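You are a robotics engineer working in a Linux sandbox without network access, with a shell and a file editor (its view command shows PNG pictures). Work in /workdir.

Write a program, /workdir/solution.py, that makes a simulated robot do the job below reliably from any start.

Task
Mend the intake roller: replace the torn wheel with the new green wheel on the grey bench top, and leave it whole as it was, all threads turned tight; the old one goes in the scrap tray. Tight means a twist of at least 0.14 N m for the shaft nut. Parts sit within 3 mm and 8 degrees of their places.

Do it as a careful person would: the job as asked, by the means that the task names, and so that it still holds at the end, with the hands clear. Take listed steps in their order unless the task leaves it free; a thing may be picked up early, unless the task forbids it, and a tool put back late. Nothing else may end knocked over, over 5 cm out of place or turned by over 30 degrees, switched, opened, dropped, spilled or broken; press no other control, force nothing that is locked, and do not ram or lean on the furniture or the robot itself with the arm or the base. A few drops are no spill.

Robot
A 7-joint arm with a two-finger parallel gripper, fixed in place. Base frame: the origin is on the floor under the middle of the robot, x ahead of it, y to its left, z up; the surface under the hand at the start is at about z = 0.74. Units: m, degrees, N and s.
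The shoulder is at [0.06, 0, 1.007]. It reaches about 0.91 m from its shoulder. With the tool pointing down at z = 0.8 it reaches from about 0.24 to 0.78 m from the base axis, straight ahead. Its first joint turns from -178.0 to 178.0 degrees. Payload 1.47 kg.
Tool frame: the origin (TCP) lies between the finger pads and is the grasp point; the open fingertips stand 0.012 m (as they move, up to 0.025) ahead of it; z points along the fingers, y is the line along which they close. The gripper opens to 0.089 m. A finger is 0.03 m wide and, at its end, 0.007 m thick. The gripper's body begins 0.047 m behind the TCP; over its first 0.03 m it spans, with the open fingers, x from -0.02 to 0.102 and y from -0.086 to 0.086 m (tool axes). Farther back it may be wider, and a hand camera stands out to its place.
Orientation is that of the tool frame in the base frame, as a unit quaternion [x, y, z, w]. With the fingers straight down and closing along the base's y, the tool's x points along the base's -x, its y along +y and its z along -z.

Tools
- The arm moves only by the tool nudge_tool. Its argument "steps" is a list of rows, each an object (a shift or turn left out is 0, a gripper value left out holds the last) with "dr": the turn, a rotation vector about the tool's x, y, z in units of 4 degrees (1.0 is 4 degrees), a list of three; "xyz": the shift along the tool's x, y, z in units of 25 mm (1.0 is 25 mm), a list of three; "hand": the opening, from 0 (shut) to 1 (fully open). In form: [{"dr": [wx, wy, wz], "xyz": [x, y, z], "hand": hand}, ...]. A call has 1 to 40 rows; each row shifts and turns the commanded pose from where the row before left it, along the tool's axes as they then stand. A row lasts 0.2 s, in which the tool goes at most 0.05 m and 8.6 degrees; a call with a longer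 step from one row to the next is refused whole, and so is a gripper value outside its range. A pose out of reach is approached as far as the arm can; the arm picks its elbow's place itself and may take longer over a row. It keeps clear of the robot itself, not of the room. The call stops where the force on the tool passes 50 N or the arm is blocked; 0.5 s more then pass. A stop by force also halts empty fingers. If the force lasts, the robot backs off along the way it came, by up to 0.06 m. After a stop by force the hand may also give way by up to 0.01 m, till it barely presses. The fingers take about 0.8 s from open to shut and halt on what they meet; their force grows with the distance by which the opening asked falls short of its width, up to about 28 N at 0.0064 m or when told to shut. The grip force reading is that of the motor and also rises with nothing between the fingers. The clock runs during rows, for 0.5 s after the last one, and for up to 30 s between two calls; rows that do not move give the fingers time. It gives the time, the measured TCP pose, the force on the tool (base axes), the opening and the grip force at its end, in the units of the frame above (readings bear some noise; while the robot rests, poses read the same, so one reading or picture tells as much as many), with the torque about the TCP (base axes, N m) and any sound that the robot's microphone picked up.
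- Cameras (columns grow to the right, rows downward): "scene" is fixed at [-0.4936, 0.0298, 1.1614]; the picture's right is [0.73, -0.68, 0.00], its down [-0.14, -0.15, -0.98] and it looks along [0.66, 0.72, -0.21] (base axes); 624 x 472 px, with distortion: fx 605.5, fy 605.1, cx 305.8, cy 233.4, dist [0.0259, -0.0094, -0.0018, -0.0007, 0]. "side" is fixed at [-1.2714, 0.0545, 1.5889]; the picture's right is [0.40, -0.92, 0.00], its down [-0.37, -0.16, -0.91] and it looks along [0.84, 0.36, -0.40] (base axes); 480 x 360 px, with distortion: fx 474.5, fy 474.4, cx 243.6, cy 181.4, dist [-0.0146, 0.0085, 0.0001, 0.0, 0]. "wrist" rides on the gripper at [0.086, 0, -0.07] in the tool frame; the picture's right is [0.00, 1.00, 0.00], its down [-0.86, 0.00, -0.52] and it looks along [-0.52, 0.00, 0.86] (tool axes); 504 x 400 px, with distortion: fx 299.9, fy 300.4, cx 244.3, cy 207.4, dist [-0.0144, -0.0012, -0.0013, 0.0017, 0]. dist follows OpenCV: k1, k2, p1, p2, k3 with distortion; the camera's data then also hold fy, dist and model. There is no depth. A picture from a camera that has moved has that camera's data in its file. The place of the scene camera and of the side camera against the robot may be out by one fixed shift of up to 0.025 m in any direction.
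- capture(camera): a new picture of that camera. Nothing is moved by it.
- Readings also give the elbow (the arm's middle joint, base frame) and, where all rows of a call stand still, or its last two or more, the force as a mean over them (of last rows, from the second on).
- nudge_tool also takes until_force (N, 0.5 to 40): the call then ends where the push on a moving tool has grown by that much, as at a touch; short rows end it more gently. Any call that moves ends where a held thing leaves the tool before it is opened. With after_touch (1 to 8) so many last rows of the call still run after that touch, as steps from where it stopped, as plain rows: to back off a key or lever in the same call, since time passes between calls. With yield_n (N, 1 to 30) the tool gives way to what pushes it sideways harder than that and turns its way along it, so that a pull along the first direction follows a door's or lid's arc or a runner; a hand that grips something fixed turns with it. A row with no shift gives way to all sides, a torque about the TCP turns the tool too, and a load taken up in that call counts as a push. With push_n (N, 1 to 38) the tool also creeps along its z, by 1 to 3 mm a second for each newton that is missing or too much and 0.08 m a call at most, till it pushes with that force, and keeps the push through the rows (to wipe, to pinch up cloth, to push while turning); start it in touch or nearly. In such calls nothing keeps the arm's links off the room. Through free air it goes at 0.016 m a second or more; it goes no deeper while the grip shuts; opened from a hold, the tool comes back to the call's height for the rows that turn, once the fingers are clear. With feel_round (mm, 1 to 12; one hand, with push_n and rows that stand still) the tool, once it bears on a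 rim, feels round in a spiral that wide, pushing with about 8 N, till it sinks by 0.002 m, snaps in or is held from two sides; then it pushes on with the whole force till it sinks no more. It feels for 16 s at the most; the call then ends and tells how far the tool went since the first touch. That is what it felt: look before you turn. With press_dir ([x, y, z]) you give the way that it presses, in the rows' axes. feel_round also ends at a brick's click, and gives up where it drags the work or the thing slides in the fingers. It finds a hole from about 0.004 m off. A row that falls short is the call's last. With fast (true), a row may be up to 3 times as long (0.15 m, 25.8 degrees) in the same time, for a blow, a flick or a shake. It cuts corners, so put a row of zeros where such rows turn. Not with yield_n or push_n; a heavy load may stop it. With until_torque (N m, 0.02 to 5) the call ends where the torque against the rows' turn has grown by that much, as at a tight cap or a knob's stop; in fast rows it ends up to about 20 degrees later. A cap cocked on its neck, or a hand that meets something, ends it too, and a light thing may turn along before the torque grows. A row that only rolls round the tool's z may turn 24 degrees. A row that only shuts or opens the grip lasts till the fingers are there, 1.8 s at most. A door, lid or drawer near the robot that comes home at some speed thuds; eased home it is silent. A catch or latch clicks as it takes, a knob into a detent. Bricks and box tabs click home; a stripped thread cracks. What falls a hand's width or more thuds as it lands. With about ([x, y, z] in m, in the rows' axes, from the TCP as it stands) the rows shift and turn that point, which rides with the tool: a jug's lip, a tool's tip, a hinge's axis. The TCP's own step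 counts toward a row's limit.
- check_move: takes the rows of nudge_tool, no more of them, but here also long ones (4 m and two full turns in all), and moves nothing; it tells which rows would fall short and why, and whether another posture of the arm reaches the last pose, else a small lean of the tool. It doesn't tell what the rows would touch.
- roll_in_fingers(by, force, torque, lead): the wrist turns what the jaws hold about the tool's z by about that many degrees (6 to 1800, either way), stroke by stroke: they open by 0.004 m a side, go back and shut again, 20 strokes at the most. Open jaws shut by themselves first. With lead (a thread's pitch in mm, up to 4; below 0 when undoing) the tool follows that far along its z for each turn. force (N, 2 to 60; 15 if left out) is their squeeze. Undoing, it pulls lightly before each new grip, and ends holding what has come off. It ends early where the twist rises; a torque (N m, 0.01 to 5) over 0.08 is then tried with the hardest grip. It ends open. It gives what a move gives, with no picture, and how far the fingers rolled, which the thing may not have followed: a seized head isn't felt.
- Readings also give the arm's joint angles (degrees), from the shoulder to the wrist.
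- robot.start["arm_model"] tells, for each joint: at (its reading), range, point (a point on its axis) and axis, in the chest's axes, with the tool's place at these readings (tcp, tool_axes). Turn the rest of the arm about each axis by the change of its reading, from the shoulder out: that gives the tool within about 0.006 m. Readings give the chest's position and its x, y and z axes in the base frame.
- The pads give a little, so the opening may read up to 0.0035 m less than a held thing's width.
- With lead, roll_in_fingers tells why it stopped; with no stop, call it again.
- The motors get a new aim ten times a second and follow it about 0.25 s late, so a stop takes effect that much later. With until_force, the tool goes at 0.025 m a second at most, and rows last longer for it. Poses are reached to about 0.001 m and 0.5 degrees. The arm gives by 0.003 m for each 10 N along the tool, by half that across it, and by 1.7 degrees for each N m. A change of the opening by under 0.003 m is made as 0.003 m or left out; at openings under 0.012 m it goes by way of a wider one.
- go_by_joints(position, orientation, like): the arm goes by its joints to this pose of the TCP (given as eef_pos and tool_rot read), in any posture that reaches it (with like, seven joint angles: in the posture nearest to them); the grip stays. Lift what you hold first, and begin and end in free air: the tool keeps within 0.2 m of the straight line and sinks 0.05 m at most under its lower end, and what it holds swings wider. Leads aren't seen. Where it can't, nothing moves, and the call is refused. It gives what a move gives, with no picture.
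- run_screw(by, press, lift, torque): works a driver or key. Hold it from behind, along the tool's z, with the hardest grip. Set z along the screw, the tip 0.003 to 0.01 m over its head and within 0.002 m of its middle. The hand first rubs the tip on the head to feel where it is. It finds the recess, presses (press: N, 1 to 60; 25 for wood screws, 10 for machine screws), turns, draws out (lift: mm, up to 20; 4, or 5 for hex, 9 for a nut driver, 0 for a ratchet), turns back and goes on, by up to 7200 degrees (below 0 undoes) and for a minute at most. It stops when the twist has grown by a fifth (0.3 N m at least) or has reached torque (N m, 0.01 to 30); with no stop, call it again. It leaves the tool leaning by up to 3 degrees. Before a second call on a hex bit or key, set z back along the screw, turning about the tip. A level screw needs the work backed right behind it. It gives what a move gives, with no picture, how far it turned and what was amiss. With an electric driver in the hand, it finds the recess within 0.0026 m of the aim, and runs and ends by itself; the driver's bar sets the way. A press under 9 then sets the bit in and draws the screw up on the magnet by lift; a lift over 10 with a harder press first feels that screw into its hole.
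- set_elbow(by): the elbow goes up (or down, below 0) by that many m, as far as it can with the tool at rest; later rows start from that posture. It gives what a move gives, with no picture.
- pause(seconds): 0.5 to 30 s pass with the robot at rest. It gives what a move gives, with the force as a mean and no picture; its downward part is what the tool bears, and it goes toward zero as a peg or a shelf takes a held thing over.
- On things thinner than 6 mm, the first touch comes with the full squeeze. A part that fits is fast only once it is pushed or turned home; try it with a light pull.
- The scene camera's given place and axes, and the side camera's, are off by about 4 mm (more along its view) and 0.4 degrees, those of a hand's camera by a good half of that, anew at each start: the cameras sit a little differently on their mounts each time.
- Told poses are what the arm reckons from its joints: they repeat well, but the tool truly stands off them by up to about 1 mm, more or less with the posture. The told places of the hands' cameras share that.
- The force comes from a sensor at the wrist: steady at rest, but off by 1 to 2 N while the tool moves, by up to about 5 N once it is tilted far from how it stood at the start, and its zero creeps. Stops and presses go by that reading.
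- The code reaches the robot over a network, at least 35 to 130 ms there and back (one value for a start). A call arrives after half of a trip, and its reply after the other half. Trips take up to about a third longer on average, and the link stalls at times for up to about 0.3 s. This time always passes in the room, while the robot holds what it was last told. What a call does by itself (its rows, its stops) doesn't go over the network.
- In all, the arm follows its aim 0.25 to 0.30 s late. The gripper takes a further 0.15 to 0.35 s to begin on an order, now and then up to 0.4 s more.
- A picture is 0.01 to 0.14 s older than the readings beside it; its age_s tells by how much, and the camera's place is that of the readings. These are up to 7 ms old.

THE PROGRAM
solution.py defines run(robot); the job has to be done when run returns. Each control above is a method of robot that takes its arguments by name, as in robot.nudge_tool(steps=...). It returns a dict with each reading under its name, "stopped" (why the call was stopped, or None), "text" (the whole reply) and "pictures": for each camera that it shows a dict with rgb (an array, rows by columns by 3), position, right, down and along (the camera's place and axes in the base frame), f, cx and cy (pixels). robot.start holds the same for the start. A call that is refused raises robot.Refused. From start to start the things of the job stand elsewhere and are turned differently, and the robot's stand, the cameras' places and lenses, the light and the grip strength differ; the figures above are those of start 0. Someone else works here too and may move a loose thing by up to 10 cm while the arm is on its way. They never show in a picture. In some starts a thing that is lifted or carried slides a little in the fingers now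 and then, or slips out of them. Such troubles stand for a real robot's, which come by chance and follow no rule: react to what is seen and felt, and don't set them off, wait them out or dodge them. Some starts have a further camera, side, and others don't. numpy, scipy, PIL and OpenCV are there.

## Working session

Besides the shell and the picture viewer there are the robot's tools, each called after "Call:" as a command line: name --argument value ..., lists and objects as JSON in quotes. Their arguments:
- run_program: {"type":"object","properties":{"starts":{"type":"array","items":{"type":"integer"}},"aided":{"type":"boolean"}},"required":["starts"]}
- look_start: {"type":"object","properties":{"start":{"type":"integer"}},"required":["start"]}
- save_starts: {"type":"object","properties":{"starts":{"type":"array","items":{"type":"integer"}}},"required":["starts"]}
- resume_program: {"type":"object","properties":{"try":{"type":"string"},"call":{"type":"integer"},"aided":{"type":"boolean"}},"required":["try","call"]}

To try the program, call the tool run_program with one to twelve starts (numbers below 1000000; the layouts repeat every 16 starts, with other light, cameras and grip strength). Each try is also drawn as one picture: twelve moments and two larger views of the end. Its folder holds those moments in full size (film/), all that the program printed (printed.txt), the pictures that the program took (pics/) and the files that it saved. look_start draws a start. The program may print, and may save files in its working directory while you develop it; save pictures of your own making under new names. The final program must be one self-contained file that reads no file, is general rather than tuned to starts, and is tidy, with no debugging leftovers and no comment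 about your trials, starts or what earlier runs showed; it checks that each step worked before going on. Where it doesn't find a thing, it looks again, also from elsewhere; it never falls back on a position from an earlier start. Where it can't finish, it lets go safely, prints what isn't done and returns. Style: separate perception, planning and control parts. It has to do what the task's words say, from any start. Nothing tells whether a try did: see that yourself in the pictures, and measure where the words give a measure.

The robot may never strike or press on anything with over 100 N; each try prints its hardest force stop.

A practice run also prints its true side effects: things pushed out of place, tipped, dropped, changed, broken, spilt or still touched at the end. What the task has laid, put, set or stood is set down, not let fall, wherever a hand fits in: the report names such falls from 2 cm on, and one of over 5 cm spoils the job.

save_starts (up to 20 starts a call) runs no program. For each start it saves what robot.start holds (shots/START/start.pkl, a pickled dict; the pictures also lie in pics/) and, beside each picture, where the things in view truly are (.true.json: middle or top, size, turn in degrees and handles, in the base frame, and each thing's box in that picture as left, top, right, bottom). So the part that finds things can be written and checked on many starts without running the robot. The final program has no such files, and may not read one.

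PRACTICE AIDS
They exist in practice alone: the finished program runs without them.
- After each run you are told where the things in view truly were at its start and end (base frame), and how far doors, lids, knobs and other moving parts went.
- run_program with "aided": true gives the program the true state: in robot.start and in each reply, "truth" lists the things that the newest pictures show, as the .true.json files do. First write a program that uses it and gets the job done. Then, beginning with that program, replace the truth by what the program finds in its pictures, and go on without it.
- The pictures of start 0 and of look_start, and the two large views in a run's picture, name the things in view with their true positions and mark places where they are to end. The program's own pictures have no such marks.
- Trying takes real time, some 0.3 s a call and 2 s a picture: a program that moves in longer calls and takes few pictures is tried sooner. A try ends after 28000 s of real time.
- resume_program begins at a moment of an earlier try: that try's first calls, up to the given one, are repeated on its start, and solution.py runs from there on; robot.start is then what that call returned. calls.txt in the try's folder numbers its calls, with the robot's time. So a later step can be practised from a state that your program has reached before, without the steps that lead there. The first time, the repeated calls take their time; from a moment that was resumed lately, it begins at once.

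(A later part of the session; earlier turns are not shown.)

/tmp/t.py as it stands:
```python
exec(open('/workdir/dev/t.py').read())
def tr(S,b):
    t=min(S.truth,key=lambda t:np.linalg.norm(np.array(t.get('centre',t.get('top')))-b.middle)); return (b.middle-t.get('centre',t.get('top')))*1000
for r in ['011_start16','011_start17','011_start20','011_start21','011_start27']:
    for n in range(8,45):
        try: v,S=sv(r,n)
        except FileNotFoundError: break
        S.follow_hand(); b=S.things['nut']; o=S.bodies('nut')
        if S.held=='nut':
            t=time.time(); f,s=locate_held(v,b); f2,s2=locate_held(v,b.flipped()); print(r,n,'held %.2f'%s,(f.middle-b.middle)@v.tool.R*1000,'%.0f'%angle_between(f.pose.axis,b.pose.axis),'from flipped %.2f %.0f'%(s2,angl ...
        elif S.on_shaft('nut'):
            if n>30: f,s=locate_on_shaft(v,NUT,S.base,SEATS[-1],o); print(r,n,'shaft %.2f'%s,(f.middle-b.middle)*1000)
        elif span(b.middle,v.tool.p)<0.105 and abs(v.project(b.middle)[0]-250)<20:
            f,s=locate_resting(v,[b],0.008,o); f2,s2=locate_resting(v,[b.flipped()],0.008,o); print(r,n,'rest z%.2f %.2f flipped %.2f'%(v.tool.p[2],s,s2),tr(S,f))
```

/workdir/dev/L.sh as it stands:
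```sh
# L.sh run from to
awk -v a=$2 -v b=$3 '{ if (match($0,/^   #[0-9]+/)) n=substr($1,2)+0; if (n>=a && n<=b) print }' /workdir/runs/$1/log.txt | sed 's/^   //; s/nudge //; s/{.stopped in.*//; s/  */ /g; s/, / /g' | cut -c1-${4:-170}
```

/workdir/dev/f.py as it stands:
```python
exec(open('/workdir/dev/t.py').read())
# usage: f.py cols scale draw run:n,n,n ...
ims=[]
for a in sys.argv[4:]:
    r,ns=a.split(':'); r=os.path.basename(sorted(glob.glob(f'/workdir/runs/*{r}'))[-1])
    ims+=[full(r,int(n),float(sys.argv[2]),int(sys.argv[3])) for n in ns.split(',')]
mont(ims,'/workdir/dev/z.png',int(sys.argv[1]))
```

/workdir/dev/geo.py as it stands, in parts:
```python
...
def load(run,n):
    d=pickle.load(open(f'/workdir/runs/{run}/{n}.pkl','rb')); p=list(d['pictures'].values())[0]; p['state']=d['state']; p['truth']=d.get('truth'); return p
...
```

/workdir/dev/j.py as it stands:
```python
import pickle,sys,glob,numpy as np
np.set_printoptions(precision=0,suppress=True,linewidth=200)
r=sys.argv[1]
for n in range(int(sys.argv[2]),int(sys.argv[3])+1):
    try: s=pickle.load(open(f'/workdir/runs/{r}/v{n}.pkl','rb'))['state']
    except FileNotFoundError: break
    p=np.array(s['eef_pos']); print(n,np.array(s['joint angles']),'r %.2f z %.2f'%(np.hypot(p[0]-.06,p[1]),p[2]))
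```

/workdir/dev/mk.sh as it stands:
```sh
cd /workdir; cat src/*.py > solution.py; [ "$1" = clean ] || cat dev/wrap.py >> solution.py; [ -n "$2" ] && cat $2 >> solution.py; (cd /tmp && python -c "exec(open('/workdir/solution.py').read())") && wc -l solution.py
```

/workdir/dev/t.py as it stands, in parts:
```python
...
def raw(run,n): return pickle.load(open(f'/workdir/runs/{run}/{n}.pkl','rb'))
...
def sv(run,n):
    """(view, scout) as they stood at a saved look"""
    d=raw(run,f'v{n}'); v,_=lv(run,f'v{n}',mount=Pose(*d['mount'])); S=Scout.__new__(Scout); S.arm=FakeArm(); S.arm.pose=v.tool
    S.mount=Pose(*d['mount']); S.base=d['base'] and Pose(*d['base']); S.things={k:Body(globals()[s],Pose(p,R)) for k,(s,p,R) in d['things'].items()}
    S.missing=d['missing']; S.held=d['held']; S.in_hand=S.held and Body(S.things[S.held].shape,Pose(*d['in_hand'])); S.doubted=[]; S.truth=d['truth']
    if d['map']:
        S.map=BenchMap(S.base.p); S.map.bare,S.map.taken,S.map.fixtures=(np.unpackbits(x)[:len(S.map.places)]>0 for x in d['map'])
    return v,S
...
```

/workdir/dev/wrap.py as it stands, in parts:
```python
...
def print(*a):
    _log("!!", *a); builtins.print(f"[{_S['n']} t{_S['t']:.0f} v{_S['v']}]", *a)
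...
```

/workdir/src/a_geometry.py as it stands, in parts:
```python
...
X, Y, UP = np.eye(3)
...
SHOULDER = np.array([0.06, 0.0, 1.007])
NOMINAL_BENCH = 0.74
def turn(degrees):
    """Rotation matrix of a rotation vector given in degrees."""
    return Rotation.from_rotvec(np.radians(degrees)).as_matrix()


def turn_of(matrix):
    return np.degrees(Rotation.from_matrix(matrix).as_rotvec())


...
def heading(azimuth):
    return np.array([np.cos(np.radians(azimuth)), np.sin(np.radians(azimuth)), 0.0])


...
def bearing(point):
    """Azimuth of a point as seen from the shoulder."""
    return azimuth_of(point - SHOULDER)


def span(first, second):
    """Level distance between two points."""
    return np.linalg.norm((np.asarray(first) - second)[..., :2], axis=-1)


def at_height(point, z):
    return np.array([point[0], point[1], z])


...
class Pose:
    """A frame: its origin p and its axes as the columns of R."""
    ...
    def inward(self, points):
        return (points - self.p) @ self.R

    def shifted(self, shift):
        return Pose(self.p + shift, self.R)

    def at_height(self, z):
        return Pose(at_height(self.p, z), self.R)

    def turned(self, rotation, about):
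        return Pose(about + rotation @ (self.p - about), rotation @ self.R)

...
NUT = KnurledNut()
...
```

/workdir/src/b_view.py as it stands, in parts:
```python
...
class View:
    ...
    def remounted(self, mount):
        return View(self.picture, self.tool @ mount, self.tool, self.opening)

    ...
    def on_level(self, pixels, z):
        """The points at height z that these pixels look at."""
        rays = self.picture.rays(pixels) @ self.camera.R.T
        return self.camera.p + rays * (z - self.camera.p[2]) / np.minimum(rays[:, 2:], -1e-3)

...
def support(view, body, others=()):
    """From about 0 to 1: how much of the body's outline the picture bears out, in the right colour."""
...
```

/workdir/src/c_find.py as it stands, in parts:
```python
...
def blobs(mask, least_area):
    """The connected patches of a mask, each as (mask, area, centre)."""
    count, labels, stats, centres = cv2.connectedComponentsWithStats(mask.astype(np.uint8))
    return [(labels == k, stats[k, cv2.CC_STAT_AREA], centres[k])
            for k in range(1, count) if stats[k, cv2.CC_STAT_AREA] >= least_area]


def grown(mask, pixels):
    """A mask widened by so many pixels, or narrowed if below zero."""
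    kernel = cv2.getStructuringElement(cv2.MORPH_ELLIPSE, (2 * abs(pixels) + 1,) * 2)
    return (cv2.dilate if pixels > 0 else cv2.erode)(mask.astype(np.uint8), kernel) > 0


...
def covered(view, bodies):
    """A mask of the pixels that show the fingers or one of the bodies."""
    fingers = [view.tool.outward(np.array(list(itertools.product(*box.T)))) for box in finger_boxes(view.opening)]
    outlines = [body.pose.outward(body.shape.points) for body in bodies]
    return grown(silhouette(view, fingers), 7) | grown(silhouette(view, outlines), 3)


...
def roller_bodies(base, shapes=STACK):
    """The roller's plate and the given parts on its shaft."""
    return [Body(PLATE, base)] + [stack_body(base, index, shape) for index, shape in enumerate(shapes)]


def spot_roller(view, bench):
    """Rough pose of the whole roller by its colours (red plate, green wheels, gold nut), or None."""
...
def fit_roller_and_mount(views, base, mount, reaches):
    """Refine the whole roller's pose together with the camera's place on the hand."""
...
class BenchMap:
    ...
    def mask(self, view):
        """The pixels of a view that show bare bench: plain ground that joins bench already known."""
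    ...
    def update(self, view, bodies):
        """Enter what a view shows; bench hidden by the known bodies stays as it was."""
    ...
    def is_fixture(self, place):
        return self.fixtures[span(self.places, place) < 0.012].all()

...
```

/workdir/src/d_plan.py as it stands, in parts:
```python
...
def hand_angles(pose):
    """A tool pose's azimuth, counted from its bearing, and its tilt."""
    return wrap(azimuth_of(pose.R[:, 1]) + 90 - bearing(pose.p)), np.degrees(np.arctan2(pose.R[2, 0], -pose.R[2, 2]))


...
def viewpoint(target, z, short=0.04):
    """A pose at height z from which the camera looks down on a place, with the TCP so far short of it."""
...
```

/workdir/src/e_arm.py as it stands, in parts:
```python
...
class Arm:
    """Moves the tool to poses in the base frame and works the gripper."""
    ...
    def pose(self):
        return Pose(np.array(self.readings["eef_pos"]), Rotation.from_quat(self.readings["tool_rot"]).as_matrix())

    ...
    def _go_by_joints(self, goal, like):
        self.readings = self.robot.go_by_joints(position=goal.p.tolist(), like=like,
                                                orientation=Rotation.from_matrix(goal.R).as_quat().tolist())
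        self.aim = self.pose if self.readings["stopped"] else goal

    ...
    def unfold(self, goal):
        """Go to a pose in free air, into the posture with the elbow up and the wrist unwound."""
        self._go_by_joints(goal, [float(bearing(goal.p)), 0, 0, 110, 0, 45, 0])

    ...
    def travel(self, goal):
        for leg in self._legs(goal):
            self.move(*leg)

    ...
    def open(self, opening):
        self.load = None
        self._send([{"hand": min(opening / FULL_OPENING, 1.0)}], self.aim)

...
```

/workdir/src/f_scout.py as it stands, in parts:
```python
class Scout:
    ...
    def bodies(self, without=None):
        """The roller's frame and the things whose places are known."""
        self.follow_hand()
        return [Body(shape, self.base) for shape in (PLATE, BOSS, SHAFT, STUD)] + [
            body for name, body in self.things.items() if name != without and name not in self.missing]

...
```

```bash
cd /workdir && for a in "24 360 372" "25 288 298" "26 236 246"; do set -- $a; sh dev/L.sh 013_start$1 $2 $3 150 | grep -E '^!!|rest|held'; done; sh dev/L.sh 013_start29 325 420 150 | grep -E '^!!|rest|held|TOUCH|left the tool|VIEW| op 2[0-9]'| cut -c1-130
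```

```text
 rest NUT mid [323.4 459. 747.9] yaw -87.4 tilt 0.0 s0.64 TRUE shaft nut d [0.4 0. 0.9] dyaw -19.4 tilt 0
 rest NUT mid [323.6 459.1 747.9] yaw -87.4 tilt 180.0 s0.42 TRUE shaft nut d [0.6 0.1 0.9] dyaw -19.4 tilt 0
 rest NUT mid [315.1 450.8 747.9] yaw -87.4 tilt 0.0 s0.00 TRUE shaft nut d [-55.9 -68.2 0.9] dyaw 21.6 tilt 0
 rest NUT mid [315.5 451. 747.9] yaw -87.4 tilt 180.0 s0.00 TRUE shaft nut d [-55.5 -68. 0.9] dyaw 21.6 tilt 0
!! Trying to screw the nut on tight: the nut is no longer as it was.
 rest COLLAR mid [ 373.9 -376.1 745.8] yaw 30.9 tilt 0.0 s0.71 TRUE shaft collar d [-0.1 -0.1 -0.2] dyaw -0.1 tilt 0
 rest COLLAR mid [ 366. -384.1 745.8] yaw 31.0 tilt 0.0 s0.00 TRUE shaft collar d [20. 71.9 -0.2] dyaw -4.0 tilt 0
!! Trying to put on the collar: the collar is no longer as it was.
 rest SPACER mid [ 555.2 -106.9 749.9] yaw 124.1 tilt 0.0 s0.58 TRUE hex spacer d [ 1.2 0.1 -0.1] dyaw -0.9 tilt 0
 rest SPACER mid [ 557.4 -115.1 749.9] yaw 154.1 tilt 0.0 s0.04 TRUE hex spacer d [-35.6 66.9 -0.1] dyaw 28.1 tilt 0
!! Trying to put on the upper spacer: the upper spacer is no longer as it was.
#328 t517.8 n14 [ 309.2 -467.3 971. ] [-24.5 -7.7] F [0.9 -0.3 0.9] Tz 0.02 op 15.5 0.0 row 9: the held thing left the tool {'hear
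!! Trying to screw the nut on tight: the part has left the fingers.
 VIEW v40
 rest NUT mid [ 330. -622. 747.] yaw -0.0 tilt 0.0 s0.52 TRUE shaft nut d [0. 3. 0.] dyaw 5.0 tilt 180
 VIEW v41
 rest NUT mid [ 330.1 -625.2 747. ] yaw 0.0 tilt 0.0 s0.63 TRUE shaft nut d [ 0.1 -0.2 0. ] dyaw 5.0 tilt 180
 VIEW v42
 rest NUT mid [ 327.4 -626.7 747. ] yaw 0.8 tilt 0.0 s0.42 TRUE shaft nut d [-2.6 -1.7 0. ] dyaw 5.8 tilt 180
 rest NUT mid [ 329.1 -623.8 747.1] yaw -0.0 tilt 180.0 s0.49 TRUE shaft nut d [-0.9 1.2 0.1] dyaw 5.0 tilt 180
!! Trying to screw the nut on tight: the nut is no longer as it was.
 VIEW v43
 rest NUT mid [ 330.4 -625. 747.1] yaw -0.0 tilt 180.0 s0.56 TRUE shaft nut d [ 0.4 -0. 0.1] dyaw 5.0 tilt 180
 rest NUT mid [ 330.5 -625. 747.1] yaw -0.0 tilt 0.0 s0.62 TRUE shaft nut d [0.5 0. 0.1] dyaw 5.0 tilt 180
 VIEW v44
 rest NUT mid [ 329.4 -624.1 747.2] yaw 0.0 tilt 180.0 s0.51 TRUE shaft nut d [-0.6 0.9 0.2] dyaw 5.0 tilt 180
 rest NUT mid [ 329. -624.2 747.1] yaw -0.0 tilt 0.0 s0.54 TRUE shaft nut d [-1. 0.8 0.1] dyaw 5.0 tilt 180
#356 t562.4 n1 [ 316.3 -622.6 767.7] [61. 60.] F [1.9 0.2 -0.5] Tz -0.06 op 28.0 27.7 
#357 t564.2 n6 [ 315.9 -621.9 817.4] [61.1 60. ] F [1.8 0.5 -1.3] Tz -0.06 op 28.0 28.6 
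#358 t566.0 n6 [ 315.7 -622.2 968.8] [61.1 60. ] F [1.8 0.6 -1.5] Tz -0.09 op 28.0 28.4 
#359 t569.4 n12 [ 208.1 -418.6 968.9] [-0.1 31. ] F [1.2 -0.6 -0.6] Tz -0.08 op 28.0 28.3 
 VIEW v45
#363 t574.4 n15 [ 224.6 -525. 969.2] [-73.1 -30.1] F [1.4 0.0 -0.7] Tz 0.07 op 28.0 28.2 
#364 t576.2 n6 [ 224.8 -524.5 815.9] [-73.1 -30. ] F [1.5 0.1 -0.1] Tz 0.07 op 28.0 27.9 
 VIEW v46
 held NUT mid [ 242.7 -512. 802.4] yaw -65.9 tilt 91.2 s0.46 slid [-0.9 0.2 1. ] [ 0. 1.1 -0. ] TRUE shaft nut d [ 0.7 1. -0.6] dy
#367 t578.4 n1 [ 223.5 -526.4 816.1] [-72.9 -31.1] F [1.6 0.4 -0.7] Tz 0.06 op 28.0 27.4 
#368 t581.4 n12 f5 [ 223. -526. 772.1] [-72.8 -31.2] F [1.7 0.0 -0.3] Tz 0.09 op 28.0 28.2 
#369 t583.2 n11 f3.5 [ 222.9 -526. 769.1] [-72.8 -31.2] F [1.6 0.3 0.3] Tz 0.08 op 28.0 28.0 row 6: TOUCH 
#372 t586.4 n8 f3.5 [ 222.9 -526. 769.1] [-72.8 -31.2] F [1.6 0.0 0.4] Tz 0.08 op 28.0 28.2 row 3: TOUCH 
 VIEW v47
 rest NUT mid [ 239. -512.3 753.4] yaw -55.5 tilt 90.0 s0.32 TRUE shaft nut d [-0. -0.3 -0.6] dyaw -0.5 tilt 90
 rest NUT mid [ 243.4 -509.3 753.4] yaw -55.9 tilt 90.0 s0.32 TRUE shaft nut d [ 4.4 2.7 -0.6] dyaw -0.9 tilt 90
!! Trying to screw the nut on tight: the nut needs a new grip.
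 VIEW v48
 rest NUT mid [ 239. -512.8 753.5] yaw -55.4 tilt 90.0 s0.33 TRUE shaft nut d [ 0. -0.8 -0.5] dyaw -0.4 tilt 90
 rest NUT mid [ 241.2 -507.3 753.5] yaw -55.8 tilt 90.0 s0.13 TRUE shaft nut d [ 2.2 4.7 -0.5] dyaw -0.8 tilt 90
 VIEW v49
 rest NUT mid [ 238.5 -512.5 753.6] yaw -55.5 tilt 90.0 s0.39 TRUE shaft nut d [-0.5 -0.5 -0.4] dyaw -0.5 tilt 90
 rest NUT mid [ 242.6 -509.6 753.5] yaw -55.6 tilt 90.0 s0.19 TRUE shaft nut d [ 3.6 2.4 -0.5] dyaw -0.6 tilt 90
#393 t619.4 n1 [ 254.8 -501.6 768.1] [-76.6 59.9] F [-1.9 -0.2 1.7] Tz 0.11 op 28.0 28.2 
#394 t621.2 n6 [ 254.2 -500.8 818.5] [-76.6 59.9] F [-1.8 -0.1 1.2] Tz 0.13 op 28.0 28.1 
#395 t623.1 n6 [ 254.7 -500.1 969.5] [-76.7 59.9] F [-1.7 -0.2 1.1] Tz 0.11 op 28.0 27.8 
#396 t626.7 n15 [ 412.6 -356. 969.1] [-0.1 31.1] F [0.9 0.2 -0.5] Tz -0.06 op 28.0 27.3 
 VIEW v50
#400 t631.1 n12 [ 240.3 -526.9 970.3] [-29.4 -30.2] F [0.9 0.2 0.9] Tz 0.08 op 28.0 28.0 
#401 t633.1 n6 [ 239.5 -527.2 816.1] [-29.2 -30.2] F [0.6 0.6 -0.2] Tz 0.06 op 28.0 28.3 
 VIEW v51
 held NUT mid [ 241.7 -514.7 797.4] yaw 72.8 tilt 1.1 s0.41 slid [ 1.2 0.1 -1.4] [ 0. -1. 0.1] TRUE shaft nut d [-0.3 -0.7 0.4] dy
#404 t635.3 n1 [ 239.8 -524.4 815.1] [-29.3 -29. ] F [0.6 0.1 0.2] Tz 0.06 op 28.0 28.0 
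#405 t638.4 n12 f5 [ 239.7 -524.9 772. ] [-29.3 -29. ] F [0.2 0.1 0.2] Tz 0.03 op 28.0 27.9 
#406 t640.1 n11 f3.5 [ 239.8 -525.4 769. ] [-29.3 -29.1] F [0.4 0.3 0.8] Tz 0.06 op 28.0 28.3 row 6: TOUCH 
#409 t643.3 n8 f3.5 [ 239.8 -525.3 769. ] [-29.3 -29.1] F [0.5 0.6 0.8] Tz 0.04 op 28.0 27.7 row 4: TOUCH 
 VIEW v52
 rest NUT mid [ 242.4 -512.8 747.3] yaw 73.3 tilt 0.0 s0.35 TRUE shaft nut d [-0.6 0.2 0.3] dyaw 3.3 tilt 0
 rest NUT mid [ 243. -506.8 747.1] yaw 72.9 tilt 180.0 s0.07 TRUE shaft nut d [-0. 6.2 0.1] dyaw 2.9 tilt 0
!! Trying to screw the nut on tight: the nut needs a new grip.
 VIEW v53
 rest NUT mid [ 243.1 -513.1 747.3] yaw 73.3 tilt 0.0 s0.63 TRUE shaft nut d [ 0.1 -0.1 0.3] dyaw 3.3 tilt 0
 rest NUT mid [ 243.2 -513.2 747.3] yaw 73.3 tilt 180.0 s0.42 TRUE shaft nut d [ 0.2 -0.2 0.3] dyaw 3.3 tilt 0
```

```bash
cd /workdir && python dev/j.py 013_start19 30 49; sh dev/L.sh 013_start18 93 99 190; sh dev/L.sh 013_start18 135 145 190 | grep -E "VIEW|rest"; python dev/f.py 3 1.0 0 013_start18:11,13,18,57,79,80
```

```text
30 [ 71. -13.  10. 137.   5.  24.  -3.] r 0.50 z 1.00
31 [ 72. -20.   9. 149.   8.  20.  -6.] r 0.45 z 0.97
32 [ 74. -20.  10. 149.   8.  20.  -6.] r 0.46 z 0.97
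33 [113.  45. -41. 142. -24. -67.  30.] r 0.54 z 0.82
34 [ 74. -29.  -5. 156.  -5.  21.   4.] r 0.42 z 0.97
35 [74. 38. -5. 88.  1. 84. -5.] r 0.48 z 0.82
36 [ 73. -29.  -4. 156.  -5.  22.   4.] r 0.42 z 0.97
37 [ 62.  12.   7. 163.   2. -42.  -2.] r 0.45 z 0.84
38 [ 75. -30.  -6. 157.  -8.  22.   6.] r 0.41 z 0.97
39 [ 57.  15.  13. 163.   4. -46.  -5.] r 0.45 z 0.83
40 [ 78. -30. -10. 156. -12.  22.   8.] r 0.41 z 0.97
41 [ 53.  15.  18. 163.   5. -45.  -6.] r 0.45 z 0.83
42 [ 82. -30. -15. 156. -16.  23.  12.] r 0.41 z 0.97
43 [ 46.  16.  25. 163.   7. -46.  -9.] r 0.45 z 0.83
44 [ 86. -31. -19. 156. -22.  24.  16.] r 0.41 z 0.98
45 [ 36.  15.  35. 163.  10. -44. -12.] r 0.45 z 0.84
46 [ 94. -34. -27. 155. -32.  27.  23.] r 0.41 z 0.98
47 [ 24.  19.  49. 163.  16. -46. -20.] r 0.45 z 0.84
48 [104. -37. -36. 154. -42.  31.  30.] r 0.41 z 0.98
49 [ 18.  19.  56. 163.  19. -46. -23.] r 0.45 z 0.84
#93 t160.3 n9 f4 [565.2 182.2 951.4] [124.9 -0.1] F [-0.1 0.3 -0.6] Tz -0.01 op 28.0 28.2 
> set_down nut
#95 t161.2 n1 [564.8 181.8 970.2] [124.9 0. ] F [0.1 0.7 -0.8] Tz 0.0 op 28.0 28.0 
#96 t163.9 n20 [517.1 262.2 970.1] [55.2 0. ] F [-0.2 0.0 0.6] Tz 0.0 op 14.8 0.0 row 12: the held thing left the tool {'heard': 'thud'}
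!! Trying to take off the nut: the part has left the fingers.
> back_off
#99 t167.0 n1 [517.1 262.2 970.1] [55.4 0. ] F [0.0 -0.3 0.5] Tz 0.0 op 18.8 0.0 
> remove nut
> find nut
 VIEW v23
 VIEW v24
 rest NUT mid [526.1 431.4 747.8] yaw 0.1 tilt 0.0 s0.42 TRUE shaft nut d [ 0.1 -1.6 -6.2] dyaw 20.1 tilt 145
 VIEW v25
 rest NUT mid [528.3 430.6 747.8] yaw -0.0 tilt 0.0 s0.40 TRUE shaft nut d [ 2.3 -2.4 -6.2] dyaw 20.0 tilt 145
```

View /workdir/dev/z.png

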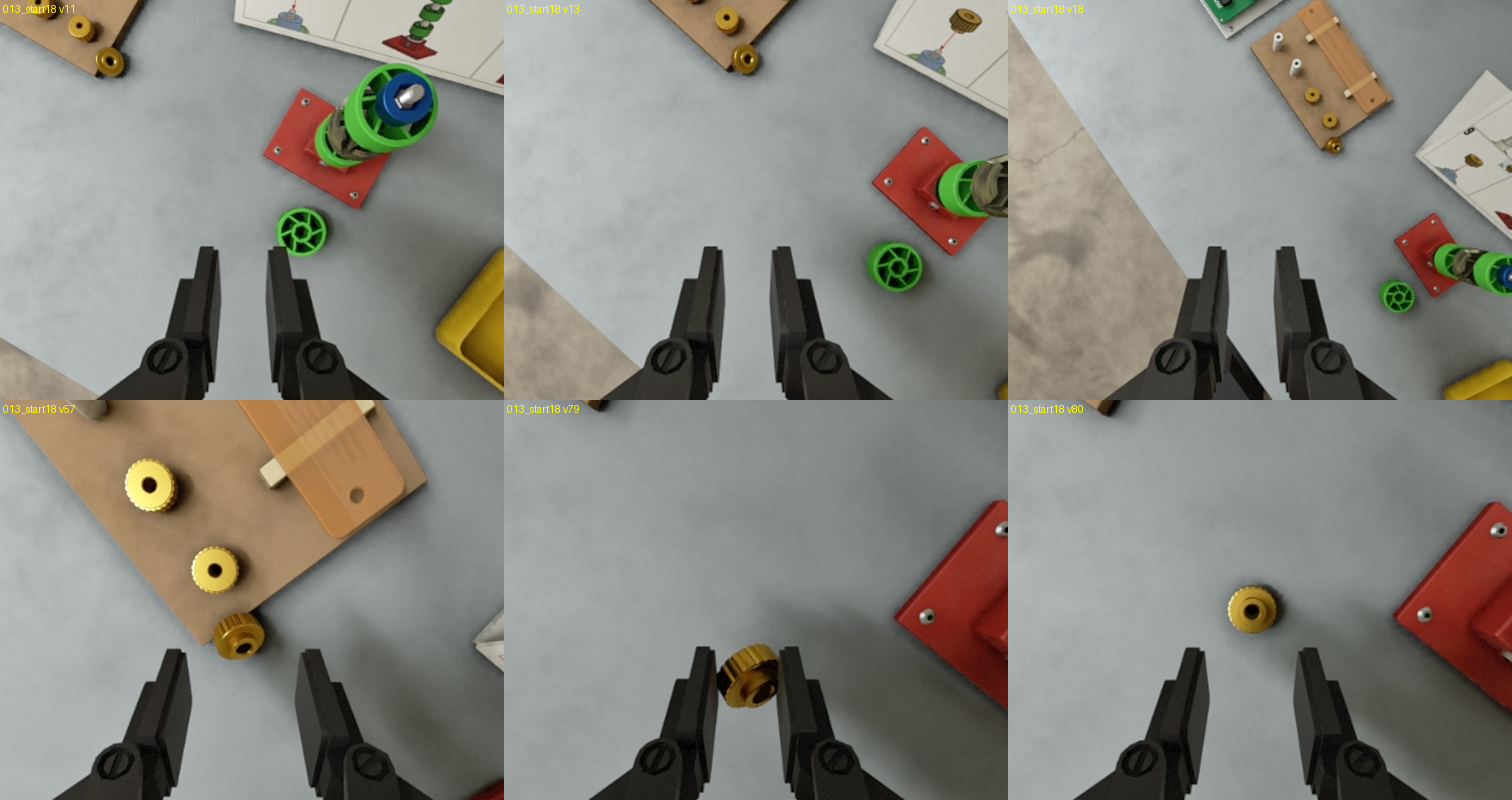

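```bash
cd /workdir && cat > dev/t10.py <<'E'
exec(open('/workdir/dev/t.py').read())
for n in (11,12,13,18,19,20,21,24):
    v,S=sv('013_start18',n); known=S.bodies(); S.map.update(v,known)
    colours = {name: mask > 0 for name, mask in v.picture.colours.items()}
    bm=S.map.mask(v); hidden=covered(v,known); mask=grown(grown(colours['gold']&~hidden,3),-3); ground=bm|hidden|colours['gold']
    for patch,area,c in blobs(mask,30):
        place=at_height(v.on_level(c,S.bench+0.01)[0],S.bench)
        if span(place,np.array([.526,.433,0]))<0.03:
            pixel = v.camera.inward(place)[2] / v.picture.matrix[0, 0]
            print(n,place,area*pixel**2/(np.pi*NUT.radius**2),S.map.is_fixture(place),ground[grown(patch, 11) & ~grown(patch, 7)].mean())
for ns in ((2,3,4,5),(7,8,9,10)):
    _,S=sv('013_start24',11); B=roller_bodies(S.base)
    for n in ns:
        v=sv('013_start24',n)[0].remounted(S.mount); print(n,[round(support(v,b,B),2) for b in (B[0],B[-3],B[-2],B[-1])])
for n in (1,2,3,6,7,8,11): m=raw('013_start24',f'v{n}')['mount']; print(n,m[0]*1000,turn_of(m[1]@S.mount.R.T))
E
python dev/t10.py
```

```text
11 [0.54 0.44 0.74] 1.892351288829229 False 0.09385113268608414
12 [0.52 0.43 0.74] 0.6757708620956924 False 0.028391167192429023
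13 [0.53 0.44 0.74] 1.6275960839452488 False 0.07770961145194274
18 [0.53 0.44 0.74] 1.0468194506817228 False 0.286697247706422
19 [0.54 0.44 0.74] 1.9101342560724648 False 0.07042253521126761
20 [0.52 0.43 0.74] 0.6188166572744137 False 0.029508196721311476
21 [0.53 0.44 0.74] 1.6594740772219567 False 0.09969481180061038
24 [0.53 0.43 0.74] 1.5446493370016467 False 0.3806646525679758
2 [0.79, 0.47, 0.05, 0.42]
3 [0.78, 0.55, 0.46, 0.42]
4 [0.77, 0.46, 0.35, 0.53]
5 [0.7, 0.49, 0.25, 0.5]
7 [0.76, 0.46, 0.01, 0.43]
8 [0.79, 0.54, 0.46, 0.46]
9 [0.78, 0.48, 0.34, 0.53]
10 [0.75, 0.49, 0.25, 0.52]
1 [ 86.3  -0.5 -69.5] [0.11 0.03 0.15]
2 [ 86.59  -0.49 -68.69] [ 0.03 -0.2   0.08]
3 [ 86.7   -0.49 -68.74] [ 0.04 -0.28  0.06]
6 [ 83.23   0.01 -68.98] [ 0.14 -0.24 -0.15]
7 [ 83.42   0.23 -68.64] [ 0.17 -0.23 -0.15]
8 [ 83.33   0.17 -68.61] [-0.01 -0.18  0.12]
11 [ 81.25   0.45 -69.38] [0. 0. 0.]
```

```bash
cd /workdir && cat > dev/x.py <<'E'
def _run(robot):
    arm = Arm(robot)
    def show(t): print(t, arm.pose.p*1000, np.array(hand_angles(arm.pose)), arm.readings["joint angles"], "lat", round((np.array(arm.readings["elbow"])-SHOULDER)@heading(bearing(arm.pose.p)+90),3), arm.readings["t"], arm.readings["stopped"])
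    show("start")
    for k in range(2):
        try: arm.readings = robot.set_elbow(by=0.1); show("elbow"); print(arm.readings["text"][:200])
        except robot.Refused as e: print("refused", e)
    arm.aim = arm.pose
    for goal in (viewpoint(arm.aim.p, 1.15), viewpoint(SHOULDER+0.6*heading(bearing(arm.aim.p)), 1.15, 0.1)):
        try: arm.unfold(goal); show("unfold")
        except robot.Refused as e: print("refused", e)
E
sh dev/mk.sh dev dev/x.py; cat > dev/t10.py <<'E'
exec(open('/workdir/dev/t.py').read())
for run in sorted(glob.glob('/workdir/runs/013*')):
    run=os.path.basename(run); n=11 if run.endswith('24') else 6
    _,S=sv(run,n); T=[t for t in S.truth if t['name']=='shaft nut'][0]['centre']
    views=[sv(run,k)[0] for k in (1,2,3,4,5)]; mount=Pose(*raw(run,'v1')['mount']); base=spot_roller(views[0],NOMINAL_BENCH)
    base,mount=fit_roller_and_mount(views[:1],base,mount,(4,3,2)); base,mount=fit_roller_and_mount(views[:2],base,mount,(8,5,3,2))
    out=[]
    for it in range(4):
        base,mount=fit_roller_and_mount(views[1:],base,mount,(12,8,5,3,2,1.5)); B=roller_bodies(base)
        out.append(f"{(B[-1].middle-T)*1000} {mount.p*1000} {min(support(v.remounted(mount),B[-1],B) for v in views[1:]):.2f}")
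    print(run,*out,sep='\n  ')
E
python dev/t10.py
```

```text
1736 solution.py
013_start18
  [ 0.06 -1.21  0.93] [ 87.43   0.27 -67.66] 0.39
  [ 0.06 -1.22  0.93] [ 87.4    0.23 -67.65] 0.39
  [ 0.06 -1.22  0.93] [ 87.39   0.22 -67.65] 0.39
  [ 0.06 -1.22  0.93] [ 87.39   0.22 -67.65] 0.39
013_start19
  [-0.79  0.36  0.1 ] [ 85.01   0.3  -72.01] 0.46
  [-0.8   0.36  0.13] [ 84.95   0.32 -72.05] 0.46
  [-0.8   0.36  0.13] [ 84.95   0.32 -72.05] 0.46
  [-0.8   0.36  0.13] [ 84.95   0.32 -72.05] 0.46
013_start24
  [-0.38  1.01  0.97] [ 83.23   0.01 -68.98] 0.18
  [-0.6  -0.24  0.9 ] [ 81.24   0.21 -69.44] 0.43
  [-0.6  -0.24  0.92] [ 81.18   0.2  -69.45] 0.43
  [-0.6  -0.24  0.92] [ 81.18   0.2  -69.45] 0.43
013_start25
  [-0.61 -0.41  0.41] [ 82.72  -0.48 -68.  ] 0.41
  [-0.61 -0.41  0.42] [ 82.67  -0.49 -68.  ] 0.41
  [-0.61 -0.41  0.42] [ 82.67  -0.49 -68.  ] 0.41
  [-0.61 -0.41  0.42] [ 82.67  -0.49 -68.  ] 0.41
013_start26
  [ 0.16 -0.14  0.55] [ 84.57  -1.25 -72.44] 0.41
  [ 0.16 -0.14  0.57] [ 84.53  -1.26 -72.46] 0.41
  [ 0.16 -0.14  0.57] [ 84.53  -1.27 -72.46] 0.41
  [ 0.16 -0.14  0.57] [ 84.53  -1.27 -72.46] 0.41
013_start29
  [-0.36 -0.47  0.12] [ 80.64  -0.86 -63.09] 0.46
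  [-0.37 -0.47  0.12] [ 80.59  -0.92 -63.08] 0.46
  [-0.37 -0.47  0.12] [ 80.59  -0.93 -63.07] 0.46
  [-0.37 -0.47  0.12] [ 80.59  -0.93 -63.08] 0.46
013_start30
  [-0.42  0.33  0.55] [ 85.16  -0.27 -68.96] 0.44
  [-0.42  0.33  0.55] [ 85.12  -0.31 -68.95] 0.44
  [-0.42  0.33  0.55] [ 85.11  -0.31 -68.94] 0.44
  [-0.43  0.33  0.55] [ 85.11  -0.31 -68.94] 0.44
013_start31
  [0.82 0.03 1.54] [ 84.43   0.3  -68.58] 0.38
  [0.82 0.03 1.56] [ 84.39   0.28 -68.59] 0.38
  [0.82 0.03 1.56] [ 84.39   0.28 -68.59] 0.38
  [0.82 0.03 1.56] [ 84.39   0.28 -68.59] 0.38
```

Call:
resume_program --try "013_start19" --call 362

```text
start 19: the program ran to its end; ended at 616 s after 4 calls; force stops 0; side effects: ir spacer1 is still touched; picture: runs/014_start19/film.png
truly, at the start (base frame, m): roller pulley middle [0.168, 0.615, 0.778], turned 0.0 degrees; green wheel middle [0.168, 0.615, 0.797], turned 0.0 degrees; hex spacer middle [0.168, 0.615, 0.818], turned 0.0 degrees; green wheel middle [0.236, 0.708, 0.751], turned -99.0 degrees; hex spacer middle [0.168, 0.615, 0.86], turned 0.0 degrees; green wheel middle [0.168, 0.615, 0.88], turned 0.0 degrees; shaft collar middle [0.168, 0.615, 0.897], turned 0.0 degrees; shaft nut middle [0.168, 0.615, 0.912], turned 0.0 degrees; torn wheel middle [0.168, 0.615, 0.839], turned 0.0 degrees; scrap tray top [0.361, 0.54, 0.744], turned -23.0 degrees
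truly, at the end (base frame, m): roller pulley middle [0.168, 0.615, 0.778], turned 0.0 degrees; green wheel middle [0.168, 0.615, 0.797], turned 0.0 degrees; hex spacer middle [0.168, 0.615, 0.818], turned 0.0 degrees; green wheel middle [0.168, 0.615, 0.839], turned -180.0 degrees; hex spacer middle [0.226, 0.432, 1.039], turned 69.0 degrees; green wheel middle [-0.028, 0.492, 0.751], turned 43.0 degrees; shaft collar middle [0.048, 0.495, 0.746], turned 11.0 degrees; shaft nut middle [0.012, 0.58, 0.747], turned -21.0 degrees; torn wheel middle [0.361, 0.54, 0.755], turned -14.0 degrees; scrap tray top [0.361, 0.54, 0.744], turned -23.0 degrees; scrap tray middle [0.361, 0.54, 0.76], turned -23.0 degrees
[0 t0 v0] start [ 220.7  419.2 1058.8] [ 0.1 47.9] [13.3, -24.4, 34.9, 128.8, -127.1, -33.9, 127.1] lat 0.085 613.6 None
[1 t615 v0] elbow [ 220.7  419.5 1059.1] [ 0. 48.] [24.5, -21.3, 28.0, 127.0, -137.1, -30.4, 136.4] lat 0.062 614.6 None
[1 t615 v0] t: 614.6
eef_pos: [0.2207, 0.4195, 1.0591]
tool_rot: [0.753, 0.518, 0.335, -0.231]
force: [0.0, 0.1, 0.0]
ft_torque: [-0.02, -0.01, -0.06]
opening: 0.0199
finger_force: 27.8
joint angles: [24.5, -21.3
[2 t616 v0] elbow [ 220.9  419.5 1059. ] [ 0.1 48. ] [56.2, -17.0, 8.0, 123.4, -167.4, -26.0, 166.9] lat 0.015 616.0 None
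[2 t616 v0] t: 616.0
eef_pos: [0.2209, 0.4195, 1.059]
tool_rot: [0.752, 0.518, 0.335, -0.231]
force: [0.1, -0.2, 0.2]
ft_torque: [0.0, 0.01, -0.04]
opening: 0.0199
finger_force: 28.5
joint angles: [56.2, -17.0, 8
[2 t616 v0] refused it found no way there; nothing moved
[2 t616 v0] refused it found no way there; nothing moved
```

```bash
cd /workdir && cat > dev/t10.py <<'E'
exec(open('/workdir/dev/t.py').read())
s=pickle.load(open('/workdir/shots/3/start.pkl','rb')); m=s['arm_model']; print(m); print([k for k in s])
def fk(q):
    pose=Pose(np.array(m['tcp']),Rotation.from_matrix(np.array(m['tool_axes']).T).as_matrix())
    for j,a in reversed(list(zip(m['joints'],q))):
        pose=pose.turned(turn(np.array(j['axis'])*(a-j['at'])),np.array(j['point']))
    return Pose(np.array(s['chest position']),np.array(s['chest axes']).T)@pose
q0=np.array([56.2, -17.0, 8.0, 123.4, -167.4, -26.0, 166.9]); q1=np.array([69,0,0,110,0,45,0])
for q in np.linspace(q0,q1,7): P=fk(q); print(q,P.p,np.array(hand_angles(P)))
E
python dev/t10.py; python dev/j.py 011_start18 5 22 | tail -12
```

```text
{'at': [98.77, 1.71, 2.37, 82.94, -0.1, 95.38, -78.8], 'range': [[-175.0, 175.0], [-116.0, 118.0], [-175.0, 175.0], [-3.0, 181.0], [-175.0, 175.0], [-95.0, 178.0], [-175.0, 175.0]], 'point': [[0.06, 0.0, 0.0], [0.06, 0.0, 0.0], [0.0587, 0.0086, 0.2929], [0.0485, 0.0601, 0.2913], [-0.0159, 0.3876, 0.4004], [-0.0159, 0.3876, 0.4004], [-0.0305, 0.4621, 0.3034]], 'axis': [[0.0, 0.0, 1.0], [-0.9883, -0.1525, 0.0], [-0.0045, 0.0294, 0.9996], [-0.9811, -0.1933, 0.0012], [-0.1924, 0.9769, 0.0933], [-0.9812, -0.1932, -0.0005], [0.0006, -0.0004, -1.0]], 'slides': [False, False, False, False, False, False, False], 'tcp': [-0.0304, 0.4621, 0.1536], 'tool_axes': [[-1.0, 0.0011, -0.0006], [0.0011, 1.0, -0.0004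], [0.0006, -0.0004, -1.0]]}
['stopped', 'text', 't', 'eef_pos', 'tool_rot', 'force', 'ft_torque', 'opening', 'finger_force', 'joint angles', 'elbow', 'chest position', 'chest axes', 'pictures', 'arm_model']
11 [-14.  22.  51. 126. -24.  43.  18.] r 0.47 z 0.82
12 [-12.  22.  50. 124. -24.  46.  17.] r 0.48 z 0.82
13 [-20. -35.  28. 157.  33.  27. -24.] r 0.40 z 0.97
14 [-106.  -25.  119.  144.   14.    1.   32.] r 0.50 z 0.82
15 [-106.  -25.  119.  144.   14.    1.   32.] r 0.50 z 0.82
16 [  5. -44.  43. 156.  52.  36. -37.] r 0.40 z 0.97
17 [-114.  -13.  172.  136.   96.   -5.  -85.] r 0.49 z 0.82
18 [-90. -16. 148. 134. 111.   1. -97.] r 0.49 z 0.82
19 [  6. -63.  37. 166.  52.  49. -37.] r 0.33 z 0.97
20 [ -35.   -7.   88.  149.  123.   -1. -108.] r 0.39 z 0.82
21 [-33.  -6.  88. 150. 114.  -2. -99.] r 0.39 z 0.82
22 [-127.   34.  140.  142.  130.  -46. -125.] r 0.35 z 0.97Traceback (most recent call last):
  File "/workdir/dev/t10.py", line 9, in <module>
    for q in np.linspace(q0,q1,7): P=fk(q); print(q,P.p,np.array(hand_angles(P)))
                                     ~~^^^
  File "/workdir/dev/t10.py", line 5, in fk
    for j,a in reversed(list(zip(m['joints'],q))):
                                 ~^^^^^^^^^^
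KeyError: 'joints'
```

```bash
cd /workdir && cat > dev/t10.py <<'E'
exec(open('/workdir/dev/t.py').read())
s=pickle.load(open('/workdir/shots/3/start.pkl','rb')); m=s['arm_model']
def fk(q):
    pose=Pose(np.array(m['tcp']),Rotation.from_matrix(np.array(m['tool_axes']).T).as_matrix())
    for k in reversed(range(7)):
        pose=pose.turned(turn(np.array(m['axis'][k])*(q[k]-m['at'][k])),np.array(m['point'][k]))
    return Pose(np.array(s['chest position']),np.array(s['chest axes']).T)@pose
q0=np.array([56.2, -17.0, 8.0, 123.4, -167.4, -26.0, 166.9]); q1=np.array([69,0,0,110,0,45,0])
for q in np.linspace(q0,q1,7): P=fk(q); print(q,P.p,np.array(hand_angles(P)))
for n in (20,33,35,49):
    st=raw('013_start19',f'v{n}')['state']; P=fk(st['joint angles']); print(P.p-st['eef_pos'], turn_of(P.R.T@Rotation.from_quat(st['tool_rot']).as_matrix()))
E
python dev/t10.py; for s in 18 24 29; do python dev/j.py 013_start$s 1 120 | tr -d '[]' | awk '{printf "%d/%d/%d ", $4,$6,$7}'; echo; done
```

```text
[  56.2  -17.     8.   123.4 -167.4  -26.   166.9] [0.22 0.42 1.06] [ 0.02 47.97]
[  58.33  -14.17    6.67  121.17 -139.5   -14.17  139.08] [0.2  0.5  1.11] [-1.35 62.14]
[  60.47  -11.33    5.33  118.93 -111.6    -2.33  111.27] [0.22 0.55 1.17] [-6.18 71.47]
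[ 62.6   -8.5    4.   116.7  -83.7    9.5   83.45] [0.27 0.57 1.19] [-12.31  71.06]
[ 64.73  -5.67   2.67 114.47 -55.8   21.33  55.63] [0.31 0.56 1.17] [-14.62  60.21]
[ 66.87  -2.83   1.33 112.23 -27.9   33.17  27.82] [0.31 0.54 1.12] [-9.58 42.08]
[ 69.   0.   0. 110.   0.  45.   0.] [0.27 0.54 1.06] [-0.02 25.  ]
[ 0. -0.  0.] [ 0.05  0.02 -0.04]
[ 0. -0.  0.] [ 0.06  0.   -0.08]
[ 0. -0.  0.] [-0.07 -0.05 -0.01]
[ 0. -0.  0.] [ 0.06  0.02 -0.03]
0/0/51 0/0/19 -1/0/67 -8/2/66 -14/3/66 -14/-12/53 -27/-22/55 -32/-38/29 -24/-30/27 -21/-24/23 21/22/23 17/24/30 25/24/22 26/3/20 15/15/21 12/7/50 18/16/55 31/21/53 23/24/23 20/28/31 28/27/22 31/4/20 20/20/21 15/9/50 37/8/19 26/29/24 -11/-39/-9 -11/-38/-9 25/27/24 19/6/-9 18/6/-9 16/16/21 26/27/-5 26/26/-5 15/18/24 -7/106/-3 -12/105/-2 21/26/26 4/1/-14 -5/-4/19 -11/-10/20 -4/72/3 -8/-7/20 4/5/21 -12/79/11 2/3/22 5/4/20 0/-8/-5 8/6/19 7/6/20 0/-12/-6 -1/-1/20 7/7/22 -7/-14/-10 5/4/20 17/4/19 14/-7/22 18/4/19 13/15/22 24/2/20 17/-10/26 14/1/20 8/1/50 18/6/49 31/2/50 20/4/19 18/-2/23 21/5/19 14/16/22 25/3/20 17/-11/26 15/2/19 9/1/50 18/6/50 31/3/50 21/4/20 16/-9/22 16/18/22 18/-14/9 19/-13/10 17/19/23 17/19/23 22/-12/44 18/20/23 25/-14/44 21/23/23 -31/-7/-65 28/27/22 34/-5/80 33/-4/80 28/26/23 43/-29/50 29/32/25 36/-23/48 33/-21/48 31/29/22 121/88/19 123/-68/48 62/-141/56 62/-142/56 1/1/20 1/-1/46 1/1/20 0/1/20 1/0/46 9/7/19 -11/-14/23 -11/-14/24 -5/-5/28 
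2/0/49 4/-2/22 16/-9/76 2/-1/76 -14/8/76 2/0/49 3/-2/23 17/-9/76 1/0/75 -12/7/75 -9/-4/50 -21/-7/49 -25/-7/19 -12/6/22 -6/-8/21 25/-14/44 25/-14/46 28/12/19 8/-32/1 6/-33/0 27/26/23 1/-47/-5 -3/-47/-6 20/22/23 21/20/-12 21/20/-12 16/5/19 32/21/22 33/21/22 24/-10/22 16/-18/52 2/3/22 3/-2/27 3/-2/27 3/4/21 -1/-4/-9 20/3/19 10/11/22 12/11/-12 15/2/20 22/21/21 -2/-41/-6 26/4/19 32/15/20 11/-36/2 28/3/19 28/29/24 34/-20/46 30/31/25 37/19/20 36/-28/56 41/6/20 14/4/19 14/4/19 21/10/24 
0/0/50 0/1/24 12/-8/78 -1/0/78 -17/10/78 -12/-4/49 -27/-7/49 -26/14/23 -17/13/28 -20/-19/21 6/6/20 6/6/21 14/7/18 2/-16/-2 2/-15/-2 8/9/22 -2/-10/-8 -2/-10/-8 -3/-1/19 1/-1/-1 1/-1/-1 -5/2/22 -19/-16/26 -20/-16/25 4/-3/26 10/-1/22 10/-1/20 5/2/19 1/-8/-1 11/-1/20 14/16/22 -4/-21/-9 20/-1/19 26/13/19 6/-30/0 23/0/19 13/14/22 114/-4/-49 -11/-5/19 -16/-18/22 -26/5/21 -26/23/66 -26/4/20 -6/80/63 14/14/20 22/15/64 23/15/65 16/16/21 109/11/43 32/16/19 17/0/90 12/4/88 12/12/20 14/-9/45 19/-1/19 -12/5/22 -12/5/22 -2/0/24 
```

```bash
cd /workdir && cat > dev/x.py <<'E'
def _run(robot):
    arm = Arm(robot)
    def show(t): print(t, arm.pose.p*1000, np.array(hand_angles(arm.pose)), arm.readings["joint angles"], "lat", round((np.array(arm.readings["elbow"])-SHOULDER)@heading(bearing(arm.pose.p)+90),3), arm.readings["stopped"])
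    m = {'at': [98.77, 1.71, 2.37, 82.94, -0.1, 95.38, -78.8], 'point': [[0.06, 0.0, 0.0], [0.06, 0.0, 0.0], [0.0587, 0.0086, 0.2929], [0.0485, 0.0601, 0.2913], [-0.0159, 0.3876, 0.4004], [-0.0159, 0.3876, 0.4004], [-0.0305, 0.4621, 0.3034]], 'axis': [[0.0, 0.0, 1.0], [-0.9883, -0.1525, 0.0], [-0.0045, 0.0294, 0.9996], [-0.9811, -0.1933, 0.0012], [-0.1924, 0.9769, 0.0933], [-0.9812, -0.1932, -0.0005], [0.0006, -0.0004, -1.0]], 'tcp': [-0.0304, 0.4621, 0.1536], 'tool_axes': [[-1.0, 0.0011, -0.0006], [0.0011, 1.0, -0.0004], [0.0006, -0.0004, -1.0]]}
    print("model" , "arm_model" in robot.start)
    def fk(q):
        pose=Pose(np.array(m['tcp']),Rotation.from_matrix(np.array(m['tool_axes']).T).as_matrix())
        for k in reversed(range(7)):
            pose=pose.turned(turn(np.array(m['axis'][k])*(q[k]-m['at'][k])),np.array(m['point'][k]))
        return pose.shifted(UP*1.007)
    try:
        for q in np.linspace(arm.readings["joint angles"], [69,-20,0,110,0,45,0], 7)[1:]:
            arm._go_by_joints(fk(q), q.tolist()); show("step")
    except robot.Refused as e: print("refused", e)
    goal = viewpoint(SHOULDER+0.55*heading(60), 0.97, 0.1)
    arm.travel(goal); show("travel")
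    arm.readings = robot.set_elbow(by=-0.03); show("elbow down")
    try: arm.unfold(goal); show("unfold")
    except robot.Refused as e: print("refused", e)
    arm.readings = robot.set_elbow(by=-0.03); show("elbow down")
    arm.readings = robot.set_elbow(by=0.1); show("elbow up")
    arm.readings = robot.set_elbow(by=0.1); show("elbow up")
E
sh dev/mk.sh dev dev/x.py
```

```text
1747 solution.py
```

Call:
resume_program --try "013_start19" --call 362

```text
start 19: the program ran to its end; ended at 633 s after 12 calls; force stops 0; side effects: ir spacer1 is still touched; picture: runs/015_start19/film.png
truly, at the start (base frame, m): roller pulley middle [0.168, 0.615, 0.778], turned 0.0 degrees; green wheel middle [0.168, 0.615, 0.797], turned 0.0 degrees; hex spacer middle [0.168, 0.615, 0.818], turned 0.0 degrees; green wheel middle [0.236, 0.708, 0.751], turned -99.0 degrees; hex spacer middle [0.168, 0.615, 0.86], turned 0.0 degrees; green wheel middle [0.168, 0.615, 0.88], turned 0.0 degrees; shaft collar middle [0.168, 0.615, 0.897], turned 0.0 degrees; shaft nut middle [0.168, 0.615, 0.912], turned 0.0 degrees; torn wheel middle [0.168, 0.615, 0.839], turned 0.0 degrees; scrap tray top [0.361, 0.54, 0.744], turned -23.0 degrees
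truly, at the end (base frame, m): roller pulley middle [0.168, 0.615, 0.778], turned 0.0 degrees; green wheel middle [0.168, 0.615, 0.797], turned 0.0 degrees; hex spacer middle [0.168, 0.615, 0.818], turned 0.0 degrees; green wheel middle [0.168, 0.615, 0.839], turned -180.0 degrees; hex spacer middle [0.289, 0.395, 0.947], turned 60.0 degrees; green wheel middle [-0.028, 0.492, 0.751], turned 43.0 degrees; shaft collar middle [0.048, 0.495, 0.746], turned 11.0 degrees; shaft nut middle [0.012, 0.58, 0.747], turned -21.0 degrees; torn wheel middle [0.361, 0.54, 0.755], turned -14.0 degrees; scrap tray top [0.361, 0.54, 0.744], turned -23.0 degrees; scrap tray middle [0.361, 0.54, 0.76], turned -23.0 degrees
[0 t0 v0] model True
[1 t0 v0] step [ 230.5  487.  1161.2] [-1.8 67. ] [19.6, -24.5, 31.0, 126.2, -102.8, -22.2, 103.2] lat 0.08 None
[2 t0 v0] step [ 255.4  510.2 1252.2] [-8.  78.4] [29.7, -23.2, 24.8, 122.5, -84.1, -8.6, 84.7] lat 0.062 None
[3 t0 v0] step [ 286.2  503.5 1307.9] [-13.4  79.9] [39.7, -22.5, 18.7, 119.6, -61.6, 5.3, 61.9] lat 0.045 None
[4 t0 v0] step [ 307.3  489.7 1316.5] [-14.4  71.9] [49.7, -21.5, 12.4, 116.1, -41.4, 19.0, 41.8] lat 0.025 None
[5 t0 v0] step [ 298.7  482.6 1290.7] [-9.5 58.3] [62.1, -20.6, 3.9, 113.0, -22.6, 32.3, 22.1] lat 0.005 None
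[6 t621 v0] step [ 245.7  485.2 1256.6] [-0.3 45.1] [67.2, -20.1, 1.5, 110.2, 0.6, 44.8, -0.2] lat 0.003 None
[7 t624 v0] travel [284.7 389.3 969.9] [-0.3 31.2] [59.5, -21.2, 0.6, 150.6, -0.3, 19.4, 0.6] lat 0.001 None
[8 t626 v0] elbow down [284.6 389.4 970.2] [-0.3 31.1] [108.9, -31.1, -49.5, 147.1, -48.8, 29.6, 35.6] lat -0.118 None
[9 t628 v0] unfold [285.1 389.7 970.2] [ 0.2 30.8] [24.2, -25.5, 37.3, 148.3, 34.5, 24.6, -25.3] lat 0.078 None
[10 t630 v0] elbow down [285.1 389.9 970. ] [ 0.2 31. ] [116.0, -35.4, -55.3, 145.9, -55.2, 33.9, 39.5] lat -0.145 None
[11 t632 v0] elbow up [284.8 389.5 969.2] [ 0.1 30.7] [73.4, -21.5, -14.4, 150.0, -13.0, 20.4, 9.4] lat -0.026 None
[12 t633 v0] elbow up [285.1 389.9 970.1] [ 0.  30.9] [73.6, -21.6, -14.5, 150.0, -13.1, 20.4, 9.4] lat -0.027 None
```

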